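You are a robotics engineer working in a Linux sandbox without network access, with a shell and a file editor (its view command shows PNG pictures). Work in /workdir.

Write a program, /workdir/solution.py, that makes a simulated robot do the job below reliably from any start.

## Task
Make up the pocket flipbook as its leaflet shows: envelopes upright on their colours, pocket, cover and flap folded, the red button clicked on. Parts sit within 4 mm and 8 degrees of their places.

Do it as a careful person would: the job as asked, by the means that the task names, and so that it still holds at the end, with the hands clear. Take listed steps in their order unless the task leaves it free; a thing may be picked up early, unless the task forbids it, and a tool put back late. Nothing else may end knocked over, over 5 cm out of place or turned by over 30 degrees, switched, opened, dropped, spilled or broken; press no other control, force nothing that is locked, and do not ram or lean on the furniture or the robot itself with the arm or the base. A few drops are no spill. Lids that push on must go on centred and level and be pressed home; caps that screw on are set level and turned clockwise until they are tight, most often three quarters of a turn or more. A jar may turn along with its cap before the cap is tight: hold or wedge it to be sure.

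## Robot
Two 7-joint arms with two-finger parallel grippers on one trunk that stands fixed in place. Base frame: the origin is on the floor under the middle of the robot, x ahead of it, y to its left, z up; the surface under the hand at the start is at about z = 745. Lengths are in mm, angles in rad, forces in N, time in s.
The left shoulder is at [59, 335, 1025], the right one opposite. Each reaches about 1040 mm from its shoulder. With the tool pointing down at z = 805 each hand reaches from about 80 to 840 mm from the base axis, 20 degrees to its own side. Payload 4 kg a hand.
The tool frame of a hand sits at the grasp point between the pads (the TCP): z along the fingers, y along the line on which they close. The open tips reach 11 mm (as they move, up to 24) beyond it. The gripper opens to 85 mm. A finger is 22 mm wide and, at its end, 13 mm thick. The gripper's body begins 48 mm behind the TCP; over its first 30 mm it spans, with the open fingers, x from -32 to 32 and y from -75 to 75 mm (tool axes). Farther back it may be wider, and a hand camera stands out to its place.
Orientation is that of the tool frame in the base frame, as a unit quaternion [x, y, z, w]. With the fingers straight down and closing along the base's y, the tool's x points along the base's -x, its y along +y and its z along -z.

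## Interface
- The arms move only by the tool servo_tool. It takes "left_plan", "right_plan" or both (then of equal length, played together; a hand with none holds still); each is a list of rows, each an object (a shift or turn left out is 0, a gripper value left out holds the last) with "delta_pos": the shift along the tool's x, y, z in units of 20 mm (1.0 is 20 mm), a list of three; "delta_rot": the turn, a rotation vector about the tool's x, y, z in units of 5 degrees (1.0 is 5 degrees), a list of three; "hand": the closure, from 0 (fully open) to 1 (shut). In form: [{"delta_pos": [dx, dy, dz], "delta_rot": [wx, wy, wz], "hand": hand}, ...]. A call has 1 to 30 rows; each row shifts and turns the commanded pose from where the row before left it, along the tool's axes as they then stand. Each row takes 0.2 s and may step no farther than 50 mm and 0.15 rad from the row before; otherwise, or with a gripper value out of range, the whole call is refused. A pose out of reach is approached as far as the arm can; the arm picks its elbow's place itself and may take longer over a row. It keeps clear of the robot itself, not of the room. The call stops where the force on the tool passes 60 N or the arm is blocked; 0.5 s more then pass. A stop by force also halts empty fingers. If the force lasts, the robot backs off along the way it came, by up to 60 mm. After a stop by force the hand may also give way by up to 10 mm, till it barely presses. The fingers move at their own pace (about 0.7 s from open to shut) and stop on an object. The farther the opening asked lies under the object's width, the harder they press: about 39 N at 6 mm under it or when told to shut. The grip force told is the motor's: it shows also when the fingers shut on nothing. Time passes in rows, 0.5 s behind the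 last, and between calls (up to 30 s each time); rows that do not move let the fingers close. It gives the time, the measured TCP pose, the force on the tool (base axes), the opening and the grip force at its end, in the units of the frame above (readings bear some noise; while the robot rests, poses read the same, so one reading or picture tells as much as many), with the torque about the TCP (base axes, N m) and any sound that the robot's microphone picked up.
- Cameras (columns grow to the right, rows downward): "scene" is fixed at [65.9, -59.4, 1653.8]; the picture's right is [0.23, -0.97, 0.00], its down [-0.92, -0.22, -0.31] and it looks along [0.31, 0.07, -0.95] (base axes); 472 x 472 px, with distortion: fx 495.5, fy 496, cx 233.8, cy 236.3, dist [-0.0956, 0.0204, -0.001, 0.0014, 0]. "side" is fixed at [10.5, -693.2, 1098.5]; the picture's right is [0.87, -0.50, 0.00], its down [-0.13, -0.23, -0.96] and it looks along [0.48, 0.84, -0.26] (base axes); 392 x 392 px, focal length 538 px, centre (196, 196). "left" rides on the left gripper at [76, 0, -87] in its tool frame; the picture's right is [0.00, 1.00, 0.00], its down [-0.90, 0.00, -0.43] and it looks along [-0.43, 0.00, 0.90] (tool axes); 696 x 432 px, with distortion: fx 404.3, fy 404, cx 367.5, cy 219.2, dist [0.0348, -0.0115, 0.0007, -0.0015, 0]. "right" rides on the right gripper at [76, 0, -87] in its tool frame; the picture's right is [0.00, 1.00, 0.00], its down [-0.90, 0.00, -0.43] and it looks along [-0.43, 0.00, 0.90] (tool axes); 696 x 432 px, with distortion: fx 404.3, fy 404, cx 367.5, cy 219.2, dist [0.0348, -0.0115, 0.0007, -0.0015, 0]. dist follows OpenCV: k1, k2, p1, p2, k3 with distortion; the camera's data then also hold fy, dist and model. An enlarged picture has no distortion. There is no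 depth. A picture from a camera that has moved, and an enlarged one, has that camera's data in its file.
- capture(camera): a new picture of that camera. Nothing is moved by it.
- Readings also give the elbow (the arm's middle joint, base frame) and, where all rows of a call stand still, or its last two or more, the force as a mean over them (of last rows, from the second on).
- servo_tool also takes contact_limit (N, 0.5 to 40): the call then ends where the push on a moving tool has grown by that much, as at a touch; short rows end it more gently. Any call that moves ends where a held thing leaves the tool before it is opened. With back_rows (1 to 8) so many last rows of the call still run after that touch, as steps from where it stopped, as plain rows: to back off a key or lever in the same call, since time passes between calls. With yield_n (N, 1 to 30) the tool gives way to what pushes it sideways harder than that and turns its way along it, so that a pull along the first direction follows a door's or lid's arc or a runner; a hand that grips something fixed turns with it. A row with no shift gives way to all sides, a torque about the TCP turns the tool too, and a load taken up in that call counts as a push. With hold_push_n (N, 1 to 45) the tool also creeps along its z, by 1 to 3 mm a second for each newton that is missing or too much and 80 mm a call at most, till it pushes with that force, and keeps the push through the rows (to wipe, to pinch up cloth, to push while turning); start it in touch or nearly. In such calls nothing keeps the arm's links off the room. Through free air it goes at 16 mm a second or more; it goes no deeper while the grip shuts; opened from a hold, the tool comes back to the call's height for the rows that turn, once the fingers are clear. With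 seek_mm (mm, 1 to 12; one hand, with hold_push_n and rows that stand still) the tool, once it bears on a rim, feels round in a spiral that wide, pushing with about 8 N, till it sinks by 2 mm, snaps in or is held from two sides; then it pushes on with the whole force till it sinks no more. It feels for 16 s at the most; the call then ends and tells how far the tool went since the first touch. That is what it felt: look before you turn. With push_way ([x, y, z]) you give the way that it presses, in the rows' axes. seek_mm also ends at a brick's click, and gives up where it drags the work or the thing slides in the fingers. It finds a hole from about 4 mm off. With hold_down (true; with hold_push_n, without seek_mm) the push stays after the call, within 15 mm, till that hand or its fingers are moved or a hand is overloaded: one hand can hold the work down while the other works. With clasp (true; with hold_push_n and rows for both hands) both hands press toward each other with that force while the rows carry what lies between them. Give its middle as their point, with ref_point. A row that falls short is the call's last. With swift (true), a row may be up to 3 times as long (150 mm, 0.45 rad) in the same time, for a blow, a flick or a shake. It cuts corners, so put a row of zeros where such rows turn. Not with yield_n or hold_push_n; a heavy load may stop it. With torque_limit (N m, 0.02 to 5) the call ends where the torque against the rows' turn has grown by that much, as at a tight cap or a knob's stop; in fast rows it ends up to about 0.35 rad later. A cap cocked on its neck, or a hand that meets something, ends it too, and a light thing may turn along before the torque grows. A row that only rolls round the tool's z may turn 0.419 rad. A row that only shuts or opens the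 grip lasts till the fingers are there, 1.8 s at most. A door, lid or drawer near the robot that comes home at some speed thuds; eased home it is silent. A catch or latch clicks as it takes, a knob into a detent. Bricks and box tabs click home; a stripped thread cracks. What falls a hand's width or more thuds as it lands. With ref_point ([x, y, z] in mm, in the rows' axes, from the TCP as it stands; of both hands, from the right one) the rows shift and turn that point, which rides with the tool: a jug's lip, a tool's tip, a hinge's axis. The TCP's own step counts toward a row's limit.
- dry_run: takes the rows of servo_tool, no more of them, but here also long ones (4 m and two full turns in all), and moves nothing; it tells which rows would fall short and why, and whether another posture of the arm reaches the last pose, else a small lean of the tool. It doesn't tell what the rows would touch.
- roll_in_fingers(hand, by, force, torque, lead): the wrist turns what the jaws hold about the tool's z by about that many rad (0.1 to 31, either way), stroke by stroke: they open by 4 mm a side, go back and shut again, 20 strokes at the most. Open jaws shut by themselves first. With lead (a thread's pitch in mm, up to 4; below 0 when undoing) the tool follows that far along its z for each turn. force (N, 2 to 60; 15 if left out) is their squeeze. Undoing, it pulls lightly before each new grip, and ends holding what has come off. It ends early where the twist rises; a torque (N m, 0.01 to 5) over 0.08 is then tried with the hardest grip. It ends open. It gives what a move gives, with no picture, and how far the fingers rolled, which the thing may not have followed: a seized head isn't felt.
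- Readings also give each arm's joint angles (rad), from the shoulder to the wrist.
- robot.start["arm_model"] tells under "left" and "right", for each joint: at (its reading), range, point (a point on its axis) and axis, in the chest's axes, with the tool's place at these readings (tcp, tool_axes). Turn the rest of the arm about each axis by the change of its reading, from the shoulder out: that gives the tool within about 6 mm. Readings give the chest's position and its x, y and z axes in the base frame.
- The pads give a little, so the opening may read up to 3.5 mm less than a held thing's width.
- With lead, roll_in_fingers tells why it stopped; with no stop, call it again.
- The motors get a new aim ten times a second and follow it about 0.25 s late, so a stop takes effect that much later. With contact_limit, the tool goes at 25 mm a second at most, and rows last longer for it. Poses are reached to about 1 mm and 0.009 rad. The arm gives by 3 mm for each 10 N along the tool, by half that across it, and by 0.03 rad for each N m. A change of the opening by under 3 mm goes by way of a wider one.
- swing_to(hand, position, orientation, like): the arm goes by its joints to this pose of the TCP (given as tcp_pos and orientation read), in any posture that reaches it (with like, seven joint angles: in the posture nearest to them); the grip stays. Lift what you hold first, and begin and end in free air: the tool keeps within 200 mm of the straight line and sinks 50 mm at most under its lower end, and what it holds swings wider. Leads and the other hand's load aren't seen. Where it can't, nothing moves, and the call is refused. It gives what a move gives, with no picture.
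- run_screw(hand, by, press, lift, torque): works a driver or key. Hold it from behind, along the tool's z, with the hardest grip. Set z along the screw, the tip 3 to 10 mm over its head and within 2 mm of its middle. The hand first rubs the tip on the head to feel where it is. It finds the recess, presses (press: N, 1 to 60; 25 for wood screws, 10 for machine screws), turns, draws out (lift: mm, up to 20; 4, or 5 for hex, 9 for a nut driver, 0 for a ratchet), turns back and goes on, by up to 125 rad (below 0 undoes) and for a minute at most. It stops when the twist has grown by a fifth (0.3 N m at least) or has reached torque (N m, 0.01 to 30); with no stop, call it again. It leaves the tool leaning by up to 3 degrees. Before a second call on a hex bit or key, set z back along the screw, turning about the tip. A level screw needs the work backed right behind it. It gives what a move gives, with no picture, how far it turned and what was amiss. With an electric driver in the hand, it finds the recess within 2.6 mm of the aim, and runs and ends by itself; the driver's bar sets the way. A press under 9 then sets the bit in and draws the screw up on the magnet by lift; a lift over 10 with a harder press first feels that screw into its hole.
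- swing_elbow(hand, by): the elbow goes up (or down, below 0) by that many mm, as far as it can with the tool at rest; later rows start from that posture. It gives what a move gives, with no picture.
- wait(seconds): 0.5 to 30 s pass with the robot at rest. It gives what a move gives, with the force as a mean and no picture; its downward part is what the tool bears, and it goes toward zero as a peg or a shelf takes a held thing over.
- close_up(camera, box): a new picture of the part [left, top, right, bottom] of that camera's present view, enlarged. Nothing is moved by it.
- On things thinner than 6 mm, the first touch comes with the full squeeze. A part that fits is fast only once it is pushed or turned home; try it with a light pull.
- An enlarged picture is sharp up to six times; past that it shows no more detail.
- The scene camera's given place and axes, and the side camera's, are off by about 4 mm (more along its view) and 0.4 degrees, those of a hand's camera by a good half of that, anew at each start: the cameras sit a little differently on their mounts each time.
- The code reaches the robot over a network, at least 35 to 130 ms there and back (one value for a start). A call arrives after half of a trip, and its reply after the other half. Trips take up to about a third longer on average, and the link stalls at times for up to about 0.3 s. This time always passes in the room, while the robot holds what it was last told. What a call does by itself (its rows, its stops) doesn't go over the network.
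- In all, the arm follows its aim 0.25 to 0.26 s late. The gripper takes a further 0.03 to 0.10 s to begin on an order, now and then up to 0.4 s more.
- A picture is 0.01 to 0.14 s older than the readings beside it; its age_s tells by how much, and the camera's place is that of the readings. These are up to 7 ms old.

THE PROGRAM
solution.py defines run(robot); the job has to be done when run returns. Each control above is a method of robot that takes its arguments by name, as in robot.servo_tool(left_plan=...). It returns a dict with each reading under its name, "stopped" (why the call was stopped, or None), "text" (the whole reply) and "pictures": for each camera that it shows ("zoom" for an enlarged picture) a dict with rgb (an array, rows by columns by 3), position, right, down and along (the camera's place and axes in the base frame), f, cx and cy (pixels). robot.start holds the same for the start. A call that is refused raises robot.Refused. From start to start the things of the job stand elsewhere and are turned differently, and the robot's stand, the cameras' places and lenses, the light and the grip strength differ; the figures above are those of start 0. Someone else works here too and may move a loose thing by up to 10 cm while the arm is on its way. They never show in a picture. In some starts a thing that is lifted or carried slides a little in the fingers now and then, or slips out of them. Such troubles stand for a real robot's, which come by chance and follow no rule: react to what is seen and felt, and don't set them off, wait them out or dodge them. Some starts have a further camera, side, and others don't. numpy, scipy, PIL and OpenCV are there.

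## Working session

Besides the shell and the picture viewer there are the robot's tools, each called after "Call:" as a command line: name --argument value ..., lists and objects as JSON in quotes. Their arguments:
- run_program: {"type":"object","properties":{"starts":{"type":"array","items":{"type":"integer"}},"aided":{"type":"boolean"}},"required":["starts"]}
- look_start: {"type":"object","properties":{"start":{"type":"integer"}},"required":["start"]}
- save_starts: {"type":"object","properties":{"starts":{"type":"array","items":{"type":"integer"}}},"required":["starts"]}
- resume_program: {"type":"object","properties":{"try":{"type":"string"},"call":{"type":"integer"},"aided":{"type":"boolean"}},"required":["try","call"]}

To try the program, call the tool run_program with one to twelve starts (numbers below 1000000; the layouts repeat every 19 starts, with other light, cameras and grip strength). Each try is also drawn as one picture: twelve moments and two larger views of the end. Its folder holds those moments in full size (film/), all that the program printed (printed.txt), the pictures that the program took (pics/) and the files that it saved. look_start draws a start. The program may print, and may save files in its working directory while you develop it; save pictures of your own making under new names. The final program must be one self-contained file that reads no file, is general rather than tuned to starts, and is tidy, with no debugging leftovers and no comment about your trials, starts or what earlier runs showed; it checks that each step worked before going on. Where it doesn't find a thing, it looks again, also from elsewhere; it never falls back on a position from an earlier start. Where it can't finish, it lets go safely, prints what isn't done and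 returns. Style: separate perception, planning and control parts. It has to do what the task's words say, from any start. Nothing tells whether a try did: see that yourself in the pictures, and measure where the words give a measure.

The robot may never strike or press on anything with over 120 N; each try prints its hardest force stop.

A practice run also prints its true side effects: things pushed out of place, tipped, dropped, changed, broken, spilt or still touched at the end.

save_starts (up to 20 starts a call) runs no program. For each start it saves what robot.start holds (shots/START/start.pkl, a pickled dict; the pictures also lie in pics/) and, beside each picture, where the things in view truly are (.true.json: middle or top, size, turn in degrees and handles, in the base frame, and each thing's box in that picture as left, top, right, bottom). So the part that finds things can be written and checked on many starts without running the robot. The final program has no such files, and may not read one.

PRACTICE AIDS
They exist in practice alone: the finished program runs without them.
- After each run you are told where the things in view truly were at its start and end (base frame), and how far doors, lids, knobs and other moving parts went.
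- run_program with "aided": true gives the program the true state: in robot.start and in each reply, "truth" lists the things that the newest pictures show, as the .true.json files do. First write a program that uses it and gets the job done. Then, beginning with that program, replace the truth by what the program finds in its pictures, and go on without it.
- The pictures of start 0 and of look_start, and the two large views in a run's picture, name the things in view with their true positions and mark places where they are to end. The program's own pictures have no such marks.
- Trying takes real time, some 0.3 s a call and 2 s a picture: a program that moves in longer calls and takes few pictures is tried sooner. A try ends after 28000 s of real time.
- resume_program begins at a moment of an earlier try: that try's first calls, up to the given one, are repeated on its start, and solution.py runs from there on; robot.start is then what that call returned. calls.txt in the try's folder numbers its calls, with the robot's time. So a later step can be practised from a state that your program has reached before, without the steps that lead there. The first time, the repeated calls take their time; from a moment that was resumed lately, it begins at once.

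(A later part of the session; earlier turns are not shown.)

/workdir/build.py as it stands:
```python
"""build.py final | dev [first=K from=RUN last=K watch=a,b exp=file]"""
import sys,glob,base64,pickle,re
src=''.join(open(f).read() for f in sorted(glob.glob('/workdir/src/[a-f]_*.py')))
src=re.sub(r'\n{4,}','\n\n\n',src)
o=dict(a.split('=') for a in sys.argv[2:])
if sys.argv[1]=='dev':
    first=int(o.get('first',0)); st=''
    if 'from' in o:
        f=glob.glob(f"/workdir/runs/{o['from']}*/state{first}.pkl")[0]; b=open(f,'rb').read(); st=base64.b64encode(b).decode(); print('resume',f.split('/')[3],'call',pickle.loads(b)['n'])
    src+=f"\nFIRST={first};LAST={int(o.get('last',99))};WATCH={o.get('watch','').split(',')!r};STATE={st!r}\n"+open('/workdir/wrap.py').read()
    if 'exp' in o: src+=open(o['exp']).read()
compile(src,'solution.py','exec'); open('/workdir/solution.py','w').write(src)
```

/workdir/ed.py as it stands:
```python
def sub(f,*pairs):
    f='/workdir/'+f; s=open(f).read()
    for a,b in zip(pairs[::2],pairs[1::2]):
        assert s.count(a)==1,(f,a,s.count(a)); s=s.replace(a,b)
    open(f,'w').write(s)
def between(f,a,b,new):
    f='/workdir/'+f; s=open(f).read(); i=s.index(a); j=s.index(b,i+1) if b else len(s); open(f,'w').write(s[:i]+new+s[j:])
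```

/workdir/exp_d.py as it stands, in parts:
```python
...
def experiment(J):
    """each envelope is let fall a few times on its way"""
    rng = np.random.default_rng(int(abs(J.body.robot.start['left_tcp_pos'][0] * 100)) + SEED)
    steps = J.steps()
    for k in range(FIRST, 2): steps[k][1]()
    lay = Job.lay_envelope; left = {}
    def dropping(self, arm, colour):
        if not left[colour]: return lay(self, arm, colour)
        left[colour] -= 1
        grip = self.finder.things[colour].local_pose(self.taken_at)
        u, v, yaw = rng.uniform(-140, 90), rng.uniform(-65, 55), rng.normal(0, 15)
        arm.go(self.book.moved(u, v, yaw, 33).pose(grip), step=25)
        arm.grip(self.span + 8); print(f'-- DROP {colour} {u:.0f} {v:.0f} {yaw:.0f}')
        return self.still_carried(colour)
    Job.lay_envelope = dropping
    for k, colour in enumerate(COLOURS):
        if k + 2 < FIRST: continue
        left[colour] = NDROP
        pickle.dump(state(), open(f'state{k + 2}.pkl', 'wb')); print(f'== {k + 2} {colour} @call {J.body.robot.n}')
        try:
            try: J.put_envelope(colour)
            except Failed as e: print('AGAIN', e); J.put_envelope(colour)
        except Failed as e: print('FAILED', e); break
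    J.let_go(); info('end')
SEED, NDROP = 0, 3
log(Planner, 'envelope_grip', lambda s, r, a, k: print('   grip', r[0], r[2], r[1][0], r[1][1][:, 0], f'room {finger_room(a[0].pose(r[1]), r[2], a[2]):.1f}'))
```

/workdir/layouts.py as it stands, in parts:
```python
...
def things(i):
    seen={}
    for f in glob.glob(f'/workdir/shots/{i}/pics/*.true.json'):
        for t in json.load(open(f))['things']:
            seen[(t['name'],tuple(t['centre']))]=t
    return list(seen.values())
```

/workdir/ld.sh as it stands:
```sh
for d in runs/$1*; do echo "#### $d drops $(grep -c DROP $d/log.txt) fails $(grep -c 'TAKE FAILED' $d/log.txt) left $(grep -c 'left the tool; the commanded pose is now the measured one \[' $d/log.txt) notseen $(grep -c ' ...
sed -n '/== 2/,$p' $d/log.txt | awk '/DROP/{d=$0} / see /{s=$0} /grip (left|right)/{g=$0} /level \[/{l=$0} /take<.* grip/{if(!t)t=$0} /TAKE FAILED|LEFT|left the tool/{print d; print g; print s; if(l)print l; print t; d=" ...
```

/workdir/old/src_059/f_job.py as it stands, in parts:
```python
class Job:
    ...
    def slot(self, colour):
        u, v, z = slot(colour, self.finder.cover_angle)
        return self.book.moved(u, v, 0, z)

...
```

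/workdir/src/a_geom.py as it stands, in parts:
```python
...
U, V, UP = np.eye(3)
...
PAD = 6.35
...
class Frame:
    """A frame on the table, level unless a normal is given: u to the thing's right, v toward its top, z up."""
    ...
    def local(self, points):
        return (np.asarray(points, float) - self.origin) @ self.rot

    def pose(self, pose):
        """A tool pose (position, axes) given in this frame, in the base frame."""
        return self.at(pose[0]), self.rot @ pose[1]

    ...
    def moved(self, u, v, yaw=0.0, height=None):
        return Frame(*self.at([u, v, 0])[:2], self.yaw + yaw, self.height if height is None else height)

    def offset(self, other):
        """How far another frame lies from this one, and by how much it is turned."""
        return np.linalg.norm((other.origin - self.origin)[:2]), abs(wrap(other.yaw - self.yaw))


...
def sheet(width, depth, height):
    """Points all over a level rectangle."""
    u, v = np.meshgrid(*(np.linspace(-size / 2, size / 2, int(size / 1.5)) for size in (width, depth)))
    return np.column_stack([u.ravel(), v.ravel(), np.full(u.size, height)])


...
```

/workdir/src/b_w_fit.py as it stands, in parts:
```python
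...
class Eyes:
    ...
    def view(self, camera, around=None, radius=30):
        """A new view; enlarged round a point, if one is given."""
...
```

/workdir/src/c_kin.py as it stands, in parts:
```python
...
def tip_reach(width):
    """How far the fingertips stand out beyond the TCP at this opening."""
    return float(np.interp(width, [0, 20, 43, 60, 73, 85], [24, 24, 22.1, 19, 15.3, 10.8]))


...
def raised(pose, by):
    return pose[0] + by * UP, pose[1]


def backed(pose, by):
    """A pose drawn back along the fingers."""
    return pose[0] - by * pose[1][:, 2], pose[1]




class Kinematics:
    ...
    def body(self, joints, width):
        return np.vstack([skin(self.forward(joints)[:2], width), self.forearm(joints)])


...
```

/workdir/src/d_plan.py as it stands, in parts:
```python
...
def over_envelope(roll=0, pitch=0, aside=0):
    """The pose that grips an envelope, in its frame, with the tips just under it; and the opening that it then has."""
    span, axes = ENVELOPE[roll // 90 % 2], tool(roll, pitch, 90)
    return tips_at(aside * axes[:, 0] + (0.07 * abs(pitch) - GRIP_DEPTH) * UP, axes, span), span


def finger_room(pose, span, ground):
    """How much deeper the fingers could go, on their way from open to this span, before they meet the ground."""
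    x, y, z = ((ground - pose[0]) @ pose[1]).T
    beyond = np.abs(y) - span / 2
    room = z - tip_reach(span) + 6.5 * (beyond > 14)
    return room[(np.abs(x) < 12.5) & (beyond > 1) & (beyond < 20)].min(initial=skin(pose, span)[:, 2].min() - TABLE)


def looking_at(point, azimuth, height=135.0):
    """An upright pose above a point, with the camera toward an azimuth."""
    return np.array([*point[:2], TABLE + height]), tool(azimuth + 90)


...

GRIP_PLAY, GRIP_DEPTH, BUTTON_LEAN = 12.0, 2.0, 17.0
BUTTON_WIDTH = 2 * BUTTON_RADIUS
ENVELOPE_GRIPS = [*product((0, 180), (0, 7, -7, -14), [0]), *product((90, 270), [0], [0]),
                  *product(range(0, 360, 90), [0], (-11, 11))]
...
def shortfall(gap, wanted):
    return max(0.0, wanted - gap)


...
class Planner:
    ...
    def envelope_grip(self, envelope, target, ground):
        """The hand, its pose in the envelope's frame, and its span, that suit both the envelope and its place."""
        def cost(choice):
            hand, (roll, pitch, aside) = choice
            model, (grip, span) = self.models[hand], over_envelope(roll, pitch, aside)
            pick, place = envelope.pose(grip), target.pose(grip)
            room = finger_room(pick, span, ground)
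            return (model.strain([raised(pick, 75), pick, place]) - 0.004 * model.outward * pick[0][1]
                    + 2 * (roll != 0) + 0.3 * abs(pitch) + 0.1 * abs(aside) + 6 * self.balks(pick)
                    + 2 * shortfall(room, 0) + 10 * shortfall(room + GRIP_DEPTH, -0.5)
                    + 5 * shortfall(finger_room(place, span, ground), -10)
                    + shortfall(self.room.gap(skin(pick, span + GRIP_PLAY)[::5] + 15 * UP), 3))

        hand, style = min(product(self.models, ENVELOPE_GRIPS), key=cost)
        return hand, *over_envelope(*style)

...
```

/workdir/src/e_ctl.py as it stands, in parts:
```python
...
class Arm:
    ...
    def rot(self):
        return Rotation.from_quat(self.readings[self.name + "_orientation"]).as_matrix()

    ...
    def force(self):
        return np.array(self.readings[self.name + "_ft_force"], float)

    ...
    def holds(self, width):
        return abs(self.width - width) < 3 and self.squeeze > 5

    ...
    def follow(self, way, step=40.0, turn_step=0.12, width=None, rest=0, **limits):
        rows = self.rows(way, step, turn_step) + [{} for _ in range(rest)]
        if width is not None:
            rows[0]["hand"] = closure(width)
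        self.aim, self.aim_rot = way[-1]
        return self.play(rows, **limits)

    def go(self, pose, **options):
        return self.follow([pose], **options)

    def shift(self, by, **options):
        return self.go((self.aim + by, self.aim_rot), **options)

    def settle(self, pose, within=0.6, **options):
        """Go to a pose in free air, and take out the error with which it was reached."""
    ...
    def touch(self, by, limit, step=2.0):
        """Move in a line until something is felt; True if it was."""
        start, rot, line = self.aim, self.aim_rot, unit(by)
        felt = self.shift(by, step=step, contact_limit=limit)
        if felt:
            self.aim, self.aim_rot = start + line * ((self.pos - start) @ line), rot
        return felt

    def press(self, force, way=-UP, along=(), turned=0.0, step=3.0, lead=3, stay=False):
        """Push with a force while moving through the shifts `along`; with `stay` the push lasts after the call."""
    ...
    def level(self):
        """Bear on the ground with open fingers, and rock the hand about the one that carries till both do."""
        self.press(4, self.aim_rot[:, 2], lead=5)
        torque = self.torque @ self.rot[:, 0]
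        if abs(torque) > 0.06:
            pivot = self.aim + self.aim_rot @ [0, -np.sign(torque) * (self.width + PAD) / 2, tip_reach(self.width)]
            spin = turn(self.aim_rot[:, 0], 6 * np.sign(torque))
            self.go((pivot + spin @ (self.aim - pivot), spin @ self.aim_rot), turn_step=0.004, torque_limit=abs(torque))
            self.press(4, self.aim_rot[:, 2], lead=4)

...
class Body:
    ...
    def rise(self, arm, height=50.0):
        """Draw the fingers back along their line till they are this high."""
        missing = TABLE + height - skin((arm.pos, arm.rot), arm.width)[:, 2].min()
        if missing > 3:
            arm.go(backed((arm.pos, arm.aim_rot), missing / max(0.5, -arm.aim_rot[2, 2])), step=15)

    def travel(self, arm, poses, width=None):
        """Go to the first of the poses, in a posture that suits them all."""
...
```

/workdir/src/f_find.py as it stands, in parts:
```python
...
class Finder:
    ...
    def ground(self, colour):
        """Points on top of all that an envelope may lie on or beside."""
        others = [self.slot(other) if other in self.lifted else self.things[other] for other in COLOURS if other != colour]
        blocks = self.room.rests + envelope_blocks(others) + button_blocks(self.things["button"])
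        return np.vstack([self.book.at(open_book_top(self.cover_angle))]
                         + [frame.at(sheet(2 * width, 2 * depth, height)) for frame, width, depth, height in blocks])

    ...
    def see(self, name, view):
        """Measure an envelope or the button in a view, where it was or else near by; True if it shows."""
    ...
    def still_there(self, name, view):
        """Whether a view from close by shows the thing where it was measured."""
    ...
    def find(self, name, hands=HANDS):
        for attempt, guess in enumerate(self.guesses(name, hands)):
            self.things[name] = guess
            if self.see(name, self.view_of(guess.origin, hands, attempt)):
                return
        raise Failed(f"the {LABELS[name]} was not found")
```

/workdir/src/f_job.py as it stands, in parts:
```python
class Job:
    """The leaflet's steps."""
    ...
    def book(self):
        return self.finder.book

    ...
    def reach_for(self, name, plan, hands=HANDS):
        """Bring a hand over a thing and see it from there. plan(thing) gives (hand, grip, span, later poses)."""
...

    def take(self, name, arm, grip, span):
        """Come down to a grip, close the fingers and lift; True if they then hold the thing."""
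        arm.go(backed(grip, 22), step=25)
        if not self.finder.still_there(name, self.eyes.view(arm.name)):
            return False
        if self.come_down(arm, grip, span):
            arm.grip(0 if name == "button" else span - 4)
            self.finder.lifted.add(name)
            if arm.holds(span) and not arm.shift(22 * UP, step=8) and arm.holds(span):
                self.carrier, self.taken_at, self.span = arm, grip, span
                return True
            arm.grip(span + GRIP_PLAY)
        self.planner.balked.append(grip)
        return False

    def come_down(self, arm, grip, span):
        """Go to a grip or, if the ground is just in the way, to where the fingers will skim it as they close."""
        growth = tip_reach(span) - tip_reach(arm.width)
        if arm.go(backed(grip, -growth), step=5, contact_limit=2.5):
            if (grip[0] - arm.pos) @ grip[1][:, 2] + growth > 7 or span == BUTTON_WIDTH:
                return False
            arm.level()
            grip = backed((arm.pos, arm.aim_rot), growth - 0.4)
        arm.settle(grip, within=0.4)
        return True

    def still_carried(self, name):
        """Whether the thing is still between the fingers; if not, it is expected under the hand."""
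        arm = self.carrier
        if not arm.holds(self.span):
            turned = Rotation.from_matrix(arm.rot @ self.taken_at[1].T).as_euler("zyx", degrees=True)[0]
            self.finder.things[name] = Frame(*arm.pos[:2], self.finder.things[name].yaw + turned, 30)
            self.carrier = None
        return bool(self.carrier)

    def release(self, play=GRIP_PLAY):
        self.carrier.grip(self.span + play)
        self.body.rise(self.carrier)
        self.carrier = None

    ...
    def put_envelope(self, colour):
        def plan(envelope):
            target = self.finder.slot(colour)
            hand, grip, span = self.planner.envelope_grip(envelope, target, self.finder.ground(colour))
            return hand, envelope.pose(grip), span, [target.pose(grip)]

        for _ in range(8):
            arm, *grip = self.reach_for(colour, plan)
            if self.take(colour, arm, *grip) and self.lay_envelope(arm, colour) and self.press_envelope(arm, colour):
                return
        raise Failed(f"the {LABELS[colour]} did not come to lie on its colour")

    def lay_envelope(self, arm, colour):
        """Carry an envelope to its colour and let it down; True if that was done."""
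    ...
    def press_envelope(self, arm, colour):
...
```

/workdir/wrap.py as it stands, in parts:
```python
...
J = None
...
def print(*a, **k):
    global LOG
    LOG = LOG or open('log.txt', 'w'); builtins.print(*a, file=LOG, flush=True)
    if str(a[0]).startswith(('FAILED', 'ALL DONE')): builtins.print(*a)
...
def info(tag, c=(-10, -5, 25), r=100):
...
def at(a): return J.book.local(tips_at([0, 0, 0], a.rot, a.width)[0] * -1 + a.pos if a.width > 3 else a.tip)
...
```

```bash
cd /workdir; cat > exp_e.py <<'EOF'

def experiment(J):
    F = J.finder; c = 'red'; arm = J.left; rng = np.random.default_rng(1)
    def plan(e):
        g, s = over_envelope(); return 'left', e.pose(g), s, []
    _, grip, span = J.reach_for(c, plan); J.take(c, arm, grip, span); rel = over_envelope()[0]
    res = {}
    for rep in range(2):
      for spot_ in ((-45, 31), (-80, -5)):
        for roll in (0, 90):
          for name, (play, under, pre, lev) in dict(A=(12, 4, .4, 1), B=(8, 4, .4, 1), C=(8, 2.5, .4, 1), D=(8, 2.5, 1.5, 1), E=(8, 2.5, 1.5, 0)).items():
            if J.carrier:
                F.things[c] = J.book.moved(*spot_, rng.normal(0, 5), 2)
                arm.follow([raised((arm.aim, arm.aim_rot), 5), raised(F.things[c].pose(rel), 30), raised(F.things[c].pose(rel), 12)], step=25)
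                arm.touch(-14 * UP, 1.5); J.release(8)
            g, span = over_envelope(roll)
            J.body.travel(arm, [backed(F.things[c].pose(g), 75)], span + play)
            if not F.see(c, J.eyes.view('left')): F.find(c, ['left']); J.body.travel(arm, [backed(F.things[c].pose(g), 75)], span + play)
            grip = F.things[c].pose(g); rel = g; where = J.book.local(F.things[c].origin)
            arm.go(backed(grip, 15), step=25)
            growth = tip_reach(span) - tip_reach(arm.width)
            if arm.go(backed(grip, -growth - 4), step=5, contact_limit=2.5):
                arm.level() if lev else arm.press(4, arm.aim_rot[:, 2], lead=5)
                grip = backed((arm.pos, arm.aim_rot), growth + .4)
                arm.shift(-(growth + 1.2 - pre) * arm.aim_rot[:, 2])
            arm.grip(span - under); w, s, f = arm.width, arm.squeeze, arm.force[2]
            ok = w > span - under / 2 and not arm.shift(22 * UP, step=8) and arm.width > span - under / 2
            print(f'RES {name} {spot_} roll{roll} {ok} w{w:.1f}/{s:.0f} F{f:.0f} -> w{arm.width:.1f}/{arm.squeeze:.0f} at', where, f'cover {F.cover_angle:.1f}')
            if ok: J.carrier, J.span = arm, span
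            else: J.carrier = None; arm.grip(span + 10); J.body.rise(arm)
    J.carrier = None
EOF
python build.py dev exp=exp_e.py first=2 from=061_start55
```

```text
resume 061_start55 call 45
```

Call:
resume_program --try "061_start55" --call 45 --aided true

```text
start 55: the program ran to its end; ended at 959 s after 542 calls; force stops 0; side effects: folio red is still touched; picture: runs/062_start55/film.png
truly, at the start (base frame, mm): scored flipbook middle [437.0, -16.0, 755.0], turned -104.0 degrees; hook-backed envelope middle [440.0, 177.0, 759.0], turned -70.0 degrees; hook-backed envelope middle [452.0, -202.0, 759.0], turned -75.0 degrees; hook-backed envelope middle [535.0, -180.0, 759.0], turned -75.0 degrees; hook-backed envelope middle [360.0, 147.0, 759.0], turned -70.0 degrees; closure button middle [317.0, -11.0, 751.0], turned 150.0 degrees; snowy roof middle [472.0, 298.0, 775.0], turned -90.0 degrees; window wall middle [569.0, 330.0, 780.0], turned -90.0 degrees; tall fir half middle [631.0, 310.0, 797.0], turned -90.0 degrees; envelope rest middle [400.0, 162.0, 751.0], turned 20.0 degrees; scored flipbook cover middle [459.0, 75.0, 751.0], turned to 6.9 degrees (shut 90.0, open 0.0); envelope rest middle [493.0, -191.0, 751.0], turned 15.0 degrees; scored flipbook closure flap middle [420.0, -84.0, 752.0], turned to 22.0 degrees (shut 90.0, open 0.0); scored flipbook wing middle [425.0, -63.0, 746.0], turned to -0.0 degrees (shut 90.0, open 0.0); pocket flipbook leaflet middle [710.0, 7.0, 878.0], turned -88.0 degrees; gable wall middle [631.0, 394.0, 806.0], turned -90.0 degrees
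truly, at the end (base frame, mm): scored flipbook middle [456.0, -35.0, 755.0], turned -81.0 degrees; hook-backed envelope middle [437.0, 43.0, 768.0], turned -89.0 degrees; hook-backed envelope middle [452.0, -202.0, 759.0], turned -75.0 degrees; hook-backed envelope middle [535.0, -180.0, 759.0], turned -75.0 degrees; hook-backed envelope middle [360.0, 147.0, 759.0], turned -70.0 degrees; closure button middle [542.0, 50.0, 751.0], turned 151.0 degrees; scored flipbook cover middle [441.0, 57.0, 747.0], turned to 3.3 degrees (shut 90.0, open 0.0); scored flipbook spine middle [448.0, 12.0, 746.0], turned to -1.4 degrees (shut 90.0, open 0.0); scored flipbook gusset middle [394.0, -45.0, 746.0], turned to 0.3 degrees (shut 90.0, open 0.0); scored flipbook pocket middle [380.0, -59.0, 751.0], turned to 19.9 degrees (shut 90.0, open 0.0); envelope rest middle [400.0, 162.0, 751.0], turned 20.0 degrees; scored flipbook wing middle [464.0, -83.0, 746.0], turned to 0.5 degrees (shut 90.0, open 0.0); scored flipbook closure flap middle [467.0, -105.0, 752.0], turned to 21.7 degrees (shut 90.0, open 0.0); envelope rest middle [493.0, -191.0, 751.0], turned 15.0 degrees; snowy roof middle [472.0, 298.0, 775.0], turned -90.0 degrees; pocket flipbook leaflet middle [710.0, 7.0, 878.0], turned -88.0 degrees
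truly, parts that move: scored flipbook cover turns from 90 (shut) to 0 (open) degrees: 6.9 at the start, -0.1 to 6.9 on the way, 3.3 at the end; scored flipbook closure flap turns from 90 (shut) to 0 (open) degrees: 22 at the start, 21.7 to 22 on the way, 21.7 at the end; scored flipbook wing turns from 90 (shut) to 0 (open) degrees: -0 at the start, -0.1 to 1.1 on the way, 0.5 at the end; scored flipbook pocket turns from 90 (shut) to 0 (open) degrees: 20 at the start, 19.9 to 20 on the way, 19.9 at the end; scored flipbook spine turns from 90 (shut) to 0 (open) degrees: -0 at the start, -3.2 to 0.1 on the way, -1.4 at the end; scored flipbook gusset turns from 90 (shut) to 0 (open) degrees: -0 at the start, -0 to 0.4 on the way, 0.3 at the end
```

```bash
cd /workdir; grep RES runs/062*/log.txt | cut -c5-
```

```text
A (-45, 31) roll0 True w61.8/18 F5 -> w61.8/17 at [-43.7  30.8   1.7] cover 2.7
B (-45, 31) roll0 True w62.0/17 F2 -> w62.0/17 at [-46.3  32.7   1.7] cover 2.3
C (-45, 31) roll0 True w62.2/10 F2 -> w62.2/10 at [-45.5  30.8   1.7] cover 2.6
D (-45, 31) roll0 True w61.9/11 F7 -> w61.9/10 at [-48.   30.1   1.6] cover 1.6
E (-45, 31) roll0 True w61.9/11 F4 -> w61.9/10 at [-46.1  31.3   1.8] cover 2.7
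A (-45, 31) roll90 True w44.5/18 F2 -> w44.5/17 at [-42.3  29.7   1.6] cover 2.4
B (-45, 31) roll90 True w43.7/17 F3 -> w43.7/17 at [-44.2  36.8   1.9] cover 3.5
C (-45, 31) roll90 True w43.8/11 F3 -> w43.8/10 at [-44.9  33.4   1.8] cover 3.2
D (-45, 31) roll90 True w44.0/10 F5 -> w44.0/10 at [-46.   34.4   1.8] cover 2.9
E (-45, 31) roll90 True w43.8/10 F4 -> w43.8/10 at [-45.7  32.4   1.8] cover 2.9
A (-80, -5) roll0 False w61.9/17 F3 -> w56.5/0 at [-80.7  -7.4   1.6] cover 0.9
B (-80, -5) roll0 True w62.0/17 F1 -> w62.0/17 at [-81.7  -6.9   2.5] cover 2.4
C (-80, -5) roll0 True w61.9/10 F3 -> w61.9/10 at [-80.2  -6.3   2. ] cover 1.6
D (-80, -5) roll0 True w62.1/10 F5 -> w62.1/10 at [-82.   -7.9   1.9] cover 1.3
E (-80, -5) roll0 True w61.9/10 F4 -> w61.9/10 at [-83.2  -6.7   1.8] cover 1.2
A (-80, -5) roll90 True w44.1/14 F2 -> w44.1/14 at [-80.7  -4.9   2.2] cover 2.0
B (-80, -5) roll90 True w44.2/16 F5 -> w44.2/16 at [-80.9  -3.6   1.8] cover 1.0
C (-80, -5) roll90 True w43.9/11 F2 -> w43.9/11 at [-80.8  -3.2   1.8] cover 1.3
D (-80, -5) roll90 True w44.0/10 F7 -> w44.0/10 at [-80.8  -3.5   2. ] cover 1.4
E (-80, -5) roll90 True w43.9/10 F5 -> w43.9/10 at [-80.6  -5.2   1.8] cover 1.1
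A (-45, 31) roll0 True w62.0/17 F3 -> w62.0/17 at [-46.3  30.3   1.7] cover 2.1
B (-45, 31) roll0 True w62.2/17 F3 -> w62.2/17 at [-46.2  31.    1.5] cover 1.3
C (-45, 31) roll0 True w62.0/10 F3 -> w62.0/10 at [-47.4  30.5   1.7] cover 2.3
D (-45, 31) roll0 True w61.9/11 F6 -> w61.9/10 at [-45.9  30.9   1.5] cover 1.5
E (-45, 31) roll0 True w61.8/10 F4 -> w61.8/10 at [-46.9  30.    1.7] cover 1.9
A (-45, 31) roll90 True w44.0/18 F2 -> w44.0/18 at [-43.1  32.5   1.7] cover 2.3
B (-45, 31) roll90 True w44.1/18 F3 -> w44.1/17 at [-44.9  31.5   1.8] cover 2.8
C (-45, 31) roll90 True w43.9/8 F3 -> w43.9/8 at [-45.8  33.    1.8] cover 2.9
D (-45, 31) roll90 True w44.2/10 F5 -> w44.2/10 at [-46.5  36.3   1.8] cover 2.7
E (-45, 31) roll90 True w43.8/10 F5 -> w43.8/10 at [-45.1  31.1   1.7] cover 2.8
A (-80, -5) roll0 True w61.8/17 F2 -> w61.8/17 at [-80.5  -5.2   1.4] cover 0.4
B (-80, -5) roll0 True w62.2/16 F4 -> w62.2/16 at [-82.1  -4.2   2.4] cover 2.2
C (-80, -5) roll0 True w62.2/10 F2 -> w62.2/10 at [-76.   -3.1   2. ] cover 1.7
D (-80, -5) roll0 True w61.9/10 F6 -> w61.9/10 at [-80.1  -4.9   1.9] cover 1.3
E (-80, -5) roll0 True w61.9/10 F5 -> w61.9/10 at [-80.6  -5.1   2.2] cover 1.9
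A (-80, -5) roll90 True w44.1/14 F3 -> w44.1/14 at [-77.3  -5.3   2.2] cover 2.0
B (-80, -5) roll90 True w44.2/17 F4 -> w44.2/18 at [-77.1  -4.3   1.5] cover 0.6
C (-80, -5) roll90 True w43.8/11 F4 -> w43.8/11 at [-81.   -5.1   1.7] cover 0.9
D (-80, -5) roll90 True w44.0/10 F4 -> w44.0/10 at [-80.2  -5.3   1.5] cover 0.5
E (-80, -5) roll90 True w44.1/10 F5 -> w44.1/10 at [-80.3  -5.1   1.9] cover 1.3
```

```bash
cd /workdir; cat > e1.py <<'EOF'
from ed import *
between('src/d_plan.py','def finger_room','def looking_at','''def finger_room(pose, span, play, ground):
    """How far each finger could go under an envelope's underside, standing this wide of it, till it met the ground."""
    x, y, z = ((ground - pose[0]) @ pose[1]).T
    beyond = np.array([-y, y]) - (span + play) / 2
    room = z - tip_reach(span) + GRIP_DEPTH + 6.5 * (beyond > PAD + 1)
    return np.where((np.abs(x) < 12.5) & (beyond > 1) & (beyond < 14), room, 4).min(1).clip(max=4)


''')
sub('src/d_plan.py','''            room = finger_room(pick, span, ground)
''','''            opened, closed = (finger_room(pick, span, play, ground) for play in (GRIP_PLAY, 0))
            room = min(*opened, *closed)
''','''                    + 2 * shortfall(room, 0) + 10 * shortfall(room + GRIP_DEPTH, -0.5)
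                    + 5 * shortfall(finger_room(place, span, ground), -10)
''','''                    + 2 * shortfall(room, 2) + 10 * shortfall(room, -0.5) + 8 * shortfall(min(closed - opened), -0.5)
                    + 5 * shortfall(finger_room(place, span, 0, ground).min(), -8)
''','''        hand, style = min(product(self.models, ENVELOPE_GRIPS), key=cost)''','''        ground = np.vstack([ground, Frame(*envelope.origin[:2], 0).at(sheet(120, 120, 0))])
        hand, style = min(product(self.models, ENVELOPE_GRIPS), key=cost)''','GRIP_PLAY, GRIP_DEPTH, BUTTON_LEAN = 12.0,','GRIP_PLAY, GRIP_DEPTH, BUTTON_LEAN = 10.0,')
sub('src/e_ctl.py','6 * np.sign(torque)','3 * np.sign(torque)','return abs(self.width - width) < 3 and self.squeeze > 5','return -1.6 < self.width - width < 3 and self.squeeze > 4')
between('src/f_job.py','    def take(','    def still_carried','''    def take(self, name, arm, grip, span):
        """Come down to a grip, close the fingers and lift; True if they then hold the thing."""
        arm.go(backed(grip, 22), step=25)
        if not self.finder.still_there(name, self.eyes.view(arm.name)):
            return False
        if name == "button":
            self.close_on_button(arm, grip)
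        else:
            self.close_on_envelope(arm, backed(grip, -2.5 * (name in self.finder.lifted)), span)
        self.finder.lifted.add(name)
        if arm.holds(span) and not arm.shift(22 * UP, step=8) and arm.holds(span):
            self.carrier, self.taken_at, self.span = arm, grip, span
            return True
        arm.grip(span + GRIP_PLAY)
        self.planner.balked.append(grip)
        return False

    def close_on_button(self, arm, grip):
        if not arm.go(grip, step=5, contact_limit=3):
            arm.settle(grip)
            arm.grip(0)

    def close_on_envelope(self, arm, grip, span):
        """Close at a grip. Where the ground is in the way, the fingers skim it, and squeeze gently lest they climb."""
        growth = tip_reach(span) - tip_reach(arm.width)
        if not arm.go(backed(grip, -growth), step=5, contact_limit=2.5):
            arm.settle(grip)
            arm.grip(span - 4)
        elif (grip[0] - arm.pos) @ grip[1][:, 2] + growth < 9:
            arm.level()
            arm.go(backed((arm.aim, arm.aim_rot), growth - 0.3))
            arm.grip(span - 2.5)

''')
sub('src/f_job.py','''            arm, *grip = self.reach_for(colour, plan)
            if self.take(colour, arm, *grip) and self.lay_envelope(arm, colour) and self.press_envelope(arm, colour):
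                return
''','''            arm, *grip = self.reach_for(colour, plan)
            distance, turned = self.finder.things[colour].offset(self.finder.slot(colour))
            laid = distance < 2.5 and turned < 4 or self.take(colour, arm, *grip) and self.lay_envelope(arm, colour)
            if laid and self.press_envelope(arm, colour):
                return
''')
sub('exp_d.py',"f'room {finger_room(a[0].pose(r[1]), r[2], a[2]):.1f}'","'room', finger_room(a[0].pose(r[1]), r[2], 10, a[2]), finger_room(a[0].pose(r[1]), r[2], 0, a[2])",
 "u, v, yaw = rng.uniform(-140, 90), rng.uniform(-65, 55), rng.normal(0, 15)","""a, b, c = self.book.local(ORIG[colour].origin), np.array([-45, -31, 0]), slot(colour, 3); a = b + (a - b) * min(1, 150 / np.linalg.norm(a - b)); t = rng.uniform(0, 1.5)
        u, v, _ = (a + (b - a) * t if t < 1 else b + (c - b) * (t - 1) * 2) + rng.normal(0, 4, 3); yaw = rng.normal(0, 10)""",
 "    lay = Job.lay_envelope;","    ORIG = dict(J.finder.things); lay = Job.lay_envelope;","SEED, NDROP = 0, 3","SEED, NDROP = 1, 3")
EOF
python e1.py; python build.py dev exp=exp_d.py; sed -i 's/take<\.\* grip/close_on_envelope.* grip/' ld.sh
```

```text
(no output)
```

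Call:
run_program --starts '[55,67,68]' --aided true

```text
start 55: the program ran to its end; ended at 934 s after 466 calls; force stops 0; side effects: none; picture: runs/063_start55/film.png
truly, at the start (base frame, mm): scored flipbook middle [437.0, -16.0, 755.0], turned -104.0 degrees; hook-backed envelope middle [440.0, 177.0, 759.0], turned -70.0 degrees; hook-backed envelope middle [452.0, -202.0, 759.0], turned -75.0 degrees; hook-backed envelope middle [535.0, -180.0, 759.0], turned -75.0 degrees; hook-backed envelope middle [360.0, 147.0, 759.0], turned -70.0 degrees; closure button middle [317.0, -11.0, 751.0], turned 150.0 degrees; snowy roof middle [472.0, 298.0, 775.0], turned -90.0 degrees; window wall middle [569.0, 330.0, 780.0], turned -90.0 degrees; tall fir half middle [631.0, 310.0, 797.0], turned -90.0 degrees; envelope rest middle [400.0, 162.0, 751.0], turned 20.0 degrees; scored flipbook cover middle [459.0, 75.0, 751.0], turned to 6.9 degrees (shut 90.0, open 0.0); envelope rest middle [493.0, -191.0, 751.0], turned 15.0 degrees; scored flipbook closure flap middle [420.0, -84.0, 752.0], turned to 22.0 degrees (shut 90.0, open 0.0); scored flipbook wing middle [425.0, -63.0, 746.0], turned to -0.0 degrees (shut 90.0, open 0.0); pocket flipbook leaflet middle [710.0, 7.0, 878.0], turned -88.0 degrees; gable wall middle [631.0, 394.0, 806.0], turned -90.0 degrees
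truly, at the end (base frame, mm): scored flipbook middle [442.0, -16.0, 755.0], turned -104.0 degrees; hook-backed envelope middle [493.0, 68.0, 748.0], turned -104.0 degrees; hook-backed envelope middle [435.0, 83.0, 748.0], turned -104.0 degrees; hook-backed envelope middle [470.0, -24.0, 748.0], turned -104.0 degrees; hook-backed envelope middle [414.0, -10.0, 748.0], turned -104.0 degrees; closure button middle [540.0, 44.0, 751.0], turned 151.0 degrees; village base middle [400.0, 530.0, 754.0], turned -90.0 degrees; battery tea light middle [370.0, 305.0, 763.0], turned -90.0 degrees; snowy roof middle [472.0, 298.0, 775.0], turned -90.0 degrees; door wall middle [569.0, 498.0, 796.0], turned -90.0 degrees; short fir half middle [569.0, 414.0, 785.0], turned -90.0 degrees; window wall middle [569.0, 330.0, 780.0], turned -90.0 degrees; window wall middle [569.0, 582.0, 790.0], turned -90.0 degrees; gable wall middle [631.0, 394.0, 806.0], turned -90.0 degrees; window wall middle [631.0, 478.0, 790.0], turned -90.0 degrees; envelope rest middle [400.0, 163.0, 751.0], turned 21.0 degrees
truly, parts that move: scored flipbook cover turns from 90 (shut) to 0 (open) degrees: 6.9 at the start, 0 to 6.9 on the way, 2.4 at the end; scored flipbook closure flap turns from 90 (shut) to 0 (open) degrees: 22 at the start, 0.4 to 22 on the way, 8 at the end; scored flipbook wing turns from 90 (shut) to 0 (open) degrees: -0 at the start, -2.3 to 0.6 on the way, -1 at the end; scored flipbook pocket turns from 90 (shut) to 0 (open) degrees: 20 at the start, 20 to 20 on the way, 20 at the end; scored flipbook spine turns from 90 (shut) to 0 (open) degrees: -0 at the start, -2.7 to 0.5 on the way, -2.5 at the end; scored flipbook gusset turns from 90 (shut) to 0 (open) degrees: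 -0 at the start, -0.2 to 0.9 on the way, 0.9 at the end

start 67: the program ran to its end; ended at 800 s after 427 calls; force stops 0; side effects: none; picture: runs/063_start67/film.png
truly, at the start (base frame, mm): scored flipbook middle [428.0, 43.0, 755.0], turned -67.0 degrees; hook-backed envelope middle [527.0, 235.0, 759.0], turned -103.0 degrees; hook-backed envelope middle [409.0, -123.0, 759.0], turned -86.0 degrees; hook-backed envelope middle [495.0, -117.0, 759.0], turned -86.0 degrees; hook-backed envelope middle [443.0, 255.0, 759.0], turned -103.0 degrees; closure button middle [338.0, -78.0, 751.0], turned -162.0 degrees; envelope rest middle [452.0, -120.0, 751.0], turned 4.0 degrees; scored flipbook closure flap middle [455.0, -22.0, 752.0], turned to 22.0 degrees (shut 90.0, open 0.0); pocket flipbook leaflet middle [707.0, 24.0, 878.0], turned -95.0 degrees; window wall middle [569.0, 380.0, 780.0], turned -90.0 degrees; scored flipbook wing middle [447.0, -2.0, 746.0], turned to -0.0 degrees (shut 90.0, open 0.0); snowy roof middle [472.0, 348.0, 775.0], turned -90.0 degrees; gable wall middle [631.0, 444.0, 806.0], turned -90.0 degrees; tall fir half middle [631.0, 360.0, 797.0], turned -90.0 degrees; short fir half middle [569.0, 464.0, 785.0], turned -90.0 degrees; scored flipbook pocket middle [360.0, 3.0, 751.0], turned to 20.0 degrees (shut 90.0, open 0.0)
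truly, at the end (base frame, mm): scored flipbook middle [434.0, 23.0, 755.0], turned -67.0 degrees; hook-backed envelope middle [429.0, 122.0, 748.0], turned -69.0 degrees; hook-backed envelope middle [370.0, 98.0, 748.0], turned -67.0 degrees; hook-backed envelope middle [462.0, 38.0, 748.0], turned -67.0 degrees; hook-backed envelope middle [406.0, 11.0, 748.0], turned -66.0 degrees; closure button middle [474.0, 159.0, 751.0], turned -166.0 degrees; battery tea light middle [370.0, 355.0, 763.0], turned -90.0 degrees; snowy roof middle [472.0, 348.0, 775.0], turned -90.0 degrees; village base middle [400.0, 580.0, 754.0], turned -90.0 degrees; short fir half middle [569.0, 464.0, 785.0], turned -90.0 degrees; window wall middle [569.0, 380.0, 780.0], turned -90.0 degrees; door wall middle [569.0, 548.0, 796.0], turned -90.0 degrees; envelope rest middle [485.0, 245.0, 751.0], turned -13.0 degrees; gable wall middle [631.0, 444.0, 806.0], turned -90.0 degrees; window wall middle [569.0, 632.0, 790.0], turned -90.0 degrees; tall fir half middle [631.0, 360.0, 797.0], turned -90.0 degrees
truly, parts that move: scored flipbook closure flap turns from 90 (shut) to 0 (open) degrees: 22 at the start, 2.1 to 22 on the way, 8.4 at the end; scored flipbook wing turns from 90 (shut) to 0 (open) degrees: -0 at the start, -3 to 0.8 on the way, 0.4 at the end; scored flipbook pocket turns from 90 (shut) to 0 (open) degrees: 20 at the start, 17.5 to 20 on the way, 17.5 at the end; scored flipbook gusset turns from 90 (shut) to 0 (open) degrees: -0 at the start, -0 to 1 on the way, 0.9 at the end; scored flipbook spine turns from 90 (shut) to 0 (open) degrees: -0 at the start, -2.9 to 0.6 on the way, -2.6 at the end; scored flipbook cover turns from 90 (shut) to 0 (open) degrees: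 6.9 at the start, 0 to 6.9 on the way, 2.4 at the end

start 68: the program ran to its end; ended at 964 s after 491 calls; force stops 0; side effects: none; picture: runs/063_start68/film.png
truly, at the start (base frame, mm): scored flipbook middle [373.0, -65.0, 755.0], turned -92.0 degrees; hook-backed envelope middle [446.0, 160.0, 759.0], turned -91.0 degrees; hook-backed envelope middle [263.0, -203.0, 759.0], turned -93.0 degrees; hook-backed envelope middle [349.0, -208.0, 759.0], turned -93.0 degrees; hook-backed envelope middle [360.0, 162.0, 759.0], turned -91.0 degrees; closure button middle [480.0, 88.0, 751.0], turned -111.0 degrees; pocket flipbook leaflet middle [658.0, 9.0, 878.0], turned -76.0 degrees; tall fir half middle [531.0, 310.0, 797.0], turned -90.0 degrees; envelope rest middle [403.0, 161.0, 751.0], turned -1.0 degrees; window wall middle [469.0, 330.0, 780.0], turned -90.0 degrees; snowy roof middle [372.0, 298.0, 775.0], turned -90.0 degrees; scored flipbook cover middle [375.0, 29.0, 751.0], turned to 6.9 degrees (shut 90.0, open 0.0); gable wall middle [531.0, 394.0, 806.0], turned -90.0 degrees; scored flipbook spine middle [374.0, -17.0, 746.0], turned to -0.0 degrees (shut 90.0, open 0.0); short fir half middle [469.0, 414.0, 785.0], turned -90.0 degrees; envelope rest middle [306.0, -206.0, 751.0], turned -3.0 degrees
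truly, at the end (base frame, mm): scored flipbook middle [389.0, -25.0, 755.0], turned -98.0 degrees; hook-backed envelope middle [434.0, 65.0, 748.0], turned -98.0 degrees; hook-backed envelope middle [374.0, 73.0, 748.0], turned -99.0 degrees; hook-backed envelope middle [422.0, -29.0, 748.0], turned -98.0 degrees; hook-backed envelope middle [361.0, -20.0, 748.0], turned -98.0 degrees; closure button middle [480.0, 88.0, 751.0], turned -111.0 degrees; door wall middle [469.0, 498.0, 796.0], turned -90.0 degrees; short fir half middle [469.0, 414.0, 785.0], turned -90.0 degrees; snowy roof middle [372.0, 298.0, 775.0], turned -90.0 degrees; village base middle [300.0, 530.0, 754.0], turned -90.0 degrees; window wall middle [469.0, 330.0, 780.0], turned -90.0 degrees; gable wall middle [531.0, 394.0, 806.0], turned -90.0 degrees; battery tea light middle [270.0, 305.0, 763.0], turned -90.0 degrees; window wall middle [469.0, 582.0, 790.0], turned -90.0 degrees; window wall middle [531.0, 478.0, 790.0], turned -90.0 degrees; tall fir half middle [531.0, 310.0, 797.0], turned -90.0 degrees
truly, parts that move: scored flipbook cover turns from 90 (shut) to 0 (open) degrees: 6.9 at the start, -0.2 to 6.9 on the way, 2.2 at the end; scored flipbook spine turns from 90 (shut) to 0 (open) degrees: -0 at the start, -2.8 to 0.6 on the way, -2.4 at the end; scored flipbook gusset turns from 90 (shut) to 0 (open) degrees: -0 at the start, -1.1 to 1 on the way, -0.1 at the end; scored flipbook pocket turns from 90 (shut) to 0 (open) degrees: 20 at the start, 1.1 to 20 on the way, 8.7 at the end; scored flipbook wing turns from 90 (shut) to 0 (open) degrees: -0 at the start, -3 to 1.3 on the way, -0 at the end; scored flipbook closure flap turns from 90 (shut) to 0 (open) degrees: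 22 at the start, 15.3 to 22 on the way, 19.8 at the end
```

```bash
cd /workdir; sh ld.sh 063
```

```text
#### runs/063_start55 drops 12 fails 4 left 0 notseen 4
-- DROP red -59 -8 -12
   grip left 44.0 [ 0.  -0.  19.9] [ 1. -0.  0.] room [1.  0.8] [1.  0.9]
 75 see red True (441.7,43.0,-113.0,h3,t3) err [0.7 0.7] -1.0 z4 t4
   level [-0.11, 0.02, 0.03] [-2.9 -0.4] [-57.2  -9.2   2.3]
 83 close_on_envelope<take l grip  [-56.7  -9.3   3.1] F [ 0. -2.  8.] w42.1/5
 276 see blue False (449.0,-15.0,-107.0,h30) err [ 1.3 12.9] -2.0 z10 t26
 279 see blue False (449.0,-15.0,-107.0,h30) err [ 1.3 12.9] -2.0 z10 t26
-- DROP green 91 24 -15
   grip right 44.0 [ 0.  -0.  19.9] [ 1. -0.  0.] room [ 4. -0.] [ 4. -0.]
 345 see green True (440.2,-115.4,-125.0,h12,t17) err [-4.2 -0.1] 8.0 z4 t8
 351 close_on_envelope<take r grip  [94.4 23.6  7.5] F [ 0.  0. -0.] w40.2/0
 361 see green False (435.1,-109.0,-114.0,h13,t23) err [-0.4  5.5] -7.0 z4 t7
AGAIN the hand did not get over the green envelope
 379 see green False (441.5,-108.2,-118.0,h14,t21) err [2.7 0.1] -3.0 z4 t7
   grip right 44.0 [-0.   0.  19.9] [-1.  0.  0.] room [-0.  4.] [-0.  4.]
 390 see green True (440.8,-107.9,-119.0,h14,t21) err [2.7 0.9] -2.0 z4 t7
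 397 close_on_envelope<take r grip  [87.  22.8  9.6] F [-0.  1.  1.] w39.9/0
 403 NOT still there green
   grip right 44.0 [11.  -0.  19.9] [-1.  0.  0.] room [0. 4.] [0. 4.]
 401 see green True (439.1,-108.0,-126.0,h16,t20) err [-3.8 -1.8] 4.0 z4 t5
#### runs/063_start67 drops 12 fails 3 left 1 notseen 0
-- DROP red -75 11 16
   grip left 44.0 [ 0.  -0.  19.9] [ 1. -0.  0.] room [-0.1  1.1] [-0.  1.]
 66 see red True (412.4,116.5,-52.0,h4,t4) err [-0.8  0. ] 0.0 z4 t5
   level [0.08, 0.03, -0.03] [-3.6  0.6] [-74.3  13.4   2.2]
 74 close_on_envelope<take l grip  [-73.6  14.4   2.8] F [-1.  2.  7.] w42.1/5
-- DROP red -92 28 5
   grip left 62.0 [-0.  -0.  16.4] [-0. -1.  0.] room [-0. -0.] [ 0. -0.]
 113 see red True (417.1,138.8,-63.0,h2,t1) err [-0.2 -0.1] 0.0 z2 t1
   level [-0.11, -0.01, 0.01] [-0.3 -0.4] [-93.6  27.6   1.6]
 121 close_on_envelope<take l grip  [-93.7  27.6   2.2] F [-2. -0.  8.] w60.0/5
   grip left 62.0 [ 0.  11.  16.4] [-0. -1.  0.] room [-0.  0.] [0. 0.]
 125 see red True (418.3,137.3,-64.0,h2,t1) err [ 0.2 -0.4] 1.0 z2 t1
   level [-0.1, -0.0, 0.01] [-0.2 -0.6] [-95.6  38.3   1.3]
   grip left 62.0 [ 0.  11.  16.4] [-0. -1.  0.] room [-0.  0.] [0. 0.]
 125 see red True (418.3,137.3,-64.0,h2,t1) err [ 0.2 -0.4] 1.0 z2 t1
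   level [-0.1, -0.0, 0.01] [-0.2 -0.6] [-95.6  38.3   1.3]
 133 close_on_envelope<take l grip  [-96.   39.2   3.8] F [-0.  1.  0.] w58.9/0
 offset 3.5
 offset 3.0
#### runs/063_start68 drops 12 fails 7 left 1 notseen 0
-- DROP red -63 -11 -7
   grip left 44.0 [ 0.  -0.  19.9] [ 1. -0.  0.] room [0.5 0.3] [0.5 0.3]
 78 see red True (367.5,17.0,-99.0,h2,t2) err [-0.1  0.5] -2.0 z2 t2
   level [0.0, 0.03, -0.0] [-1.7  0.2] [-63.8  -8.7   1.8]
 84 close_on_envelope<take l grip  [-63.3  -7.9   1.7] F [-0.  1.  4.] w44.2/4
-- DROP red -73 -1 -1
   grip right 62.0 [-0.  -0.  16.4] [-0. -1.  0.] room [4. 4.] [4. 4.]
 108 see red True (372.8,25.7,-93.0,h2,t2) err [0.6 0.2] 0.0 z2 t2
   level [0.02, 0.04, 0.02] [-2. -0.] [-73.6  -1.2   1.6]
 114 close_on_envelope<take l grip  [-72.8  -1.1   1.8] F [-0. -1.  6.] w44.0/5
-- DROP cream -99 -29 -4
   grip left 44.0 [ 0.  -0.  19.9] [ 1. -0.  0.] room [-0. -0.] [-0. -0.]
 186 see cream True (348.8,50.5,-95.0,h2,t1) err [-0.5  0.1] 0.0 z2 t0
   level [-0.09, -0.0, 0.04] [-0.9 -1.3] [-101.4  -27.4    2.1]
 194 close_on_envelope<take l grip  [-100.7  -26.7    2.9] F [ 0. -1.  6.] w42.1/2
-- DROP cream -17 -32 7
   grip right 62.0 [-0.  -0.  16.4] [-0. -1.  0.] room [-0.  -0.1] [-0. -0.]
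 216 see cream True (344.7,-38.6,-84.0,h1) err [ 0.4 -0.8] 0.0 z2 t0
   level [0.06, -0.02, 0.0] [0.1 0.2] [-14.6 -31.7   1.3]
 224 close_on_envelope<take r grip  [-14.4 -31.1   1.5] F [ 1. -0.  4.] w62.1/4
 offset 3.0
-- DROP blue -25 -36 1
   grip left 62.0 [-0.  -0.  16.4] [-0. -1.  0.] room [-0.   1.8] [-0.   2.2]
 284 see blue True (343.4,9.9,-103.0,h4) err [-0.2  0.6] 0.0 z4 t0
   level [-0.12, 0.03, -0.04] [-0.1 -2.2] [-26.2 -36.8   2.8]
 292 close_on_envelope<take l grip  [-26.3 -36.6   2.7] F [-0. -1.  3.] w61.9/4
   grip left 62.0 [ -0.  -11.   16.4] [-0. -1.  0.] room [-0.   1.8] [-0.   2.1]
 297 see blue True (343.6,8.6,-104.0,h4) err [-0.5  0.3] 0.0 z4 t0
   level [-0.14, 0.02, 0.01] [-0.2 -1.9] [-25.2 -46.8   2.7]
 305 close_on_envelope<take l grip  [-24.2 -46.    2.5] F [ 1. -1.  4.] w62.2/4
-- DROP blue -36 -26 0
   grip left 44.0 [ 0.  -0.  19.9] [ 1. -0.  0.] room [1.7 0.1] [ 1.7 -0. ]
 346 see blue True (354.6,17.4,-96.0,h4,t4) err [-0.6  0.3] -1.0 z4 t3
   level [0.0, -0.02, -0.03] [4.2 0.1] [-35.1 -24.8   2.1]
 352 close_on_envelope<take l grip  [-34.5 -25.3   2.7] F [-0. -1.  4.] w44.1/5
   grip left 62.0 [-0.  -0.  16.4] [-0. -1.  0.] room [ 3.8 -0. ] [ 3.8 -0. ]
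 373 see blue True (390.0,50.3,-101.0,h5,t4) err [0.1 1.1] 0.0 z4 t4
   level [-0.11, 0.0, 0.03] [-4.3 -1.9] [-75.1  -1.3   3.2]
 381 close_on_envelope<take l grip  [-75.2  -0.7   3.2] F [-1. -1.  5.] w60.7/1
AGAIN the blue envelope did not come to lie on its colour
```

```bash
cd /workdir; cat > e1.py <<'EOF'
from ed import *
sub('src/e_ctl.py','return -1.6 < self.width - width < 3 and self.squeeze > 4','return -1.3 < self.width - width < 3 and self.squeeze > 2.5')
sub('src/f_job.py','arm.grip(span - 2.5)','arm.grip(span - 3)')
sub('exp_e.py','for spot_ in ((-45, 31), (-80, -5)):','for spot_ in ((-90, 27), (-96, -27)):',"dict(A=(12, 4, .4, 1), B=(8, 4, .4, 1), C=(8, 2.5, .4, 1), D=(8, 2.5, 1.5, 1), E=(8, 2.5, 1.5, 0))","dict(E=(8, 3, 1.5, 0), F=(8, 3, 0.3, 0), D=(8, 3, 1.5, 1))",
"grip = F.things[c].pose(g);","grip = F.things[c].moved(0, 0).pose(g);",
"            ok = w >","            J.eyes.view('left', arm.pos - 18 * UP, 35); print('RES   ', at(arm), np.round(arm.torque @ arm.rot, 2).tolist(), np.degrees(arm.rot[2, :2]))\n            ok = w >",
"            if ok: J.carrier","            if ok: info('lift')\n            if ok: J.carrier")
EOF
python e1.py; python build.py dev exp=exp_e.py first=2 from=061_start55
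```

```text
resume 061_start55 call 45
```

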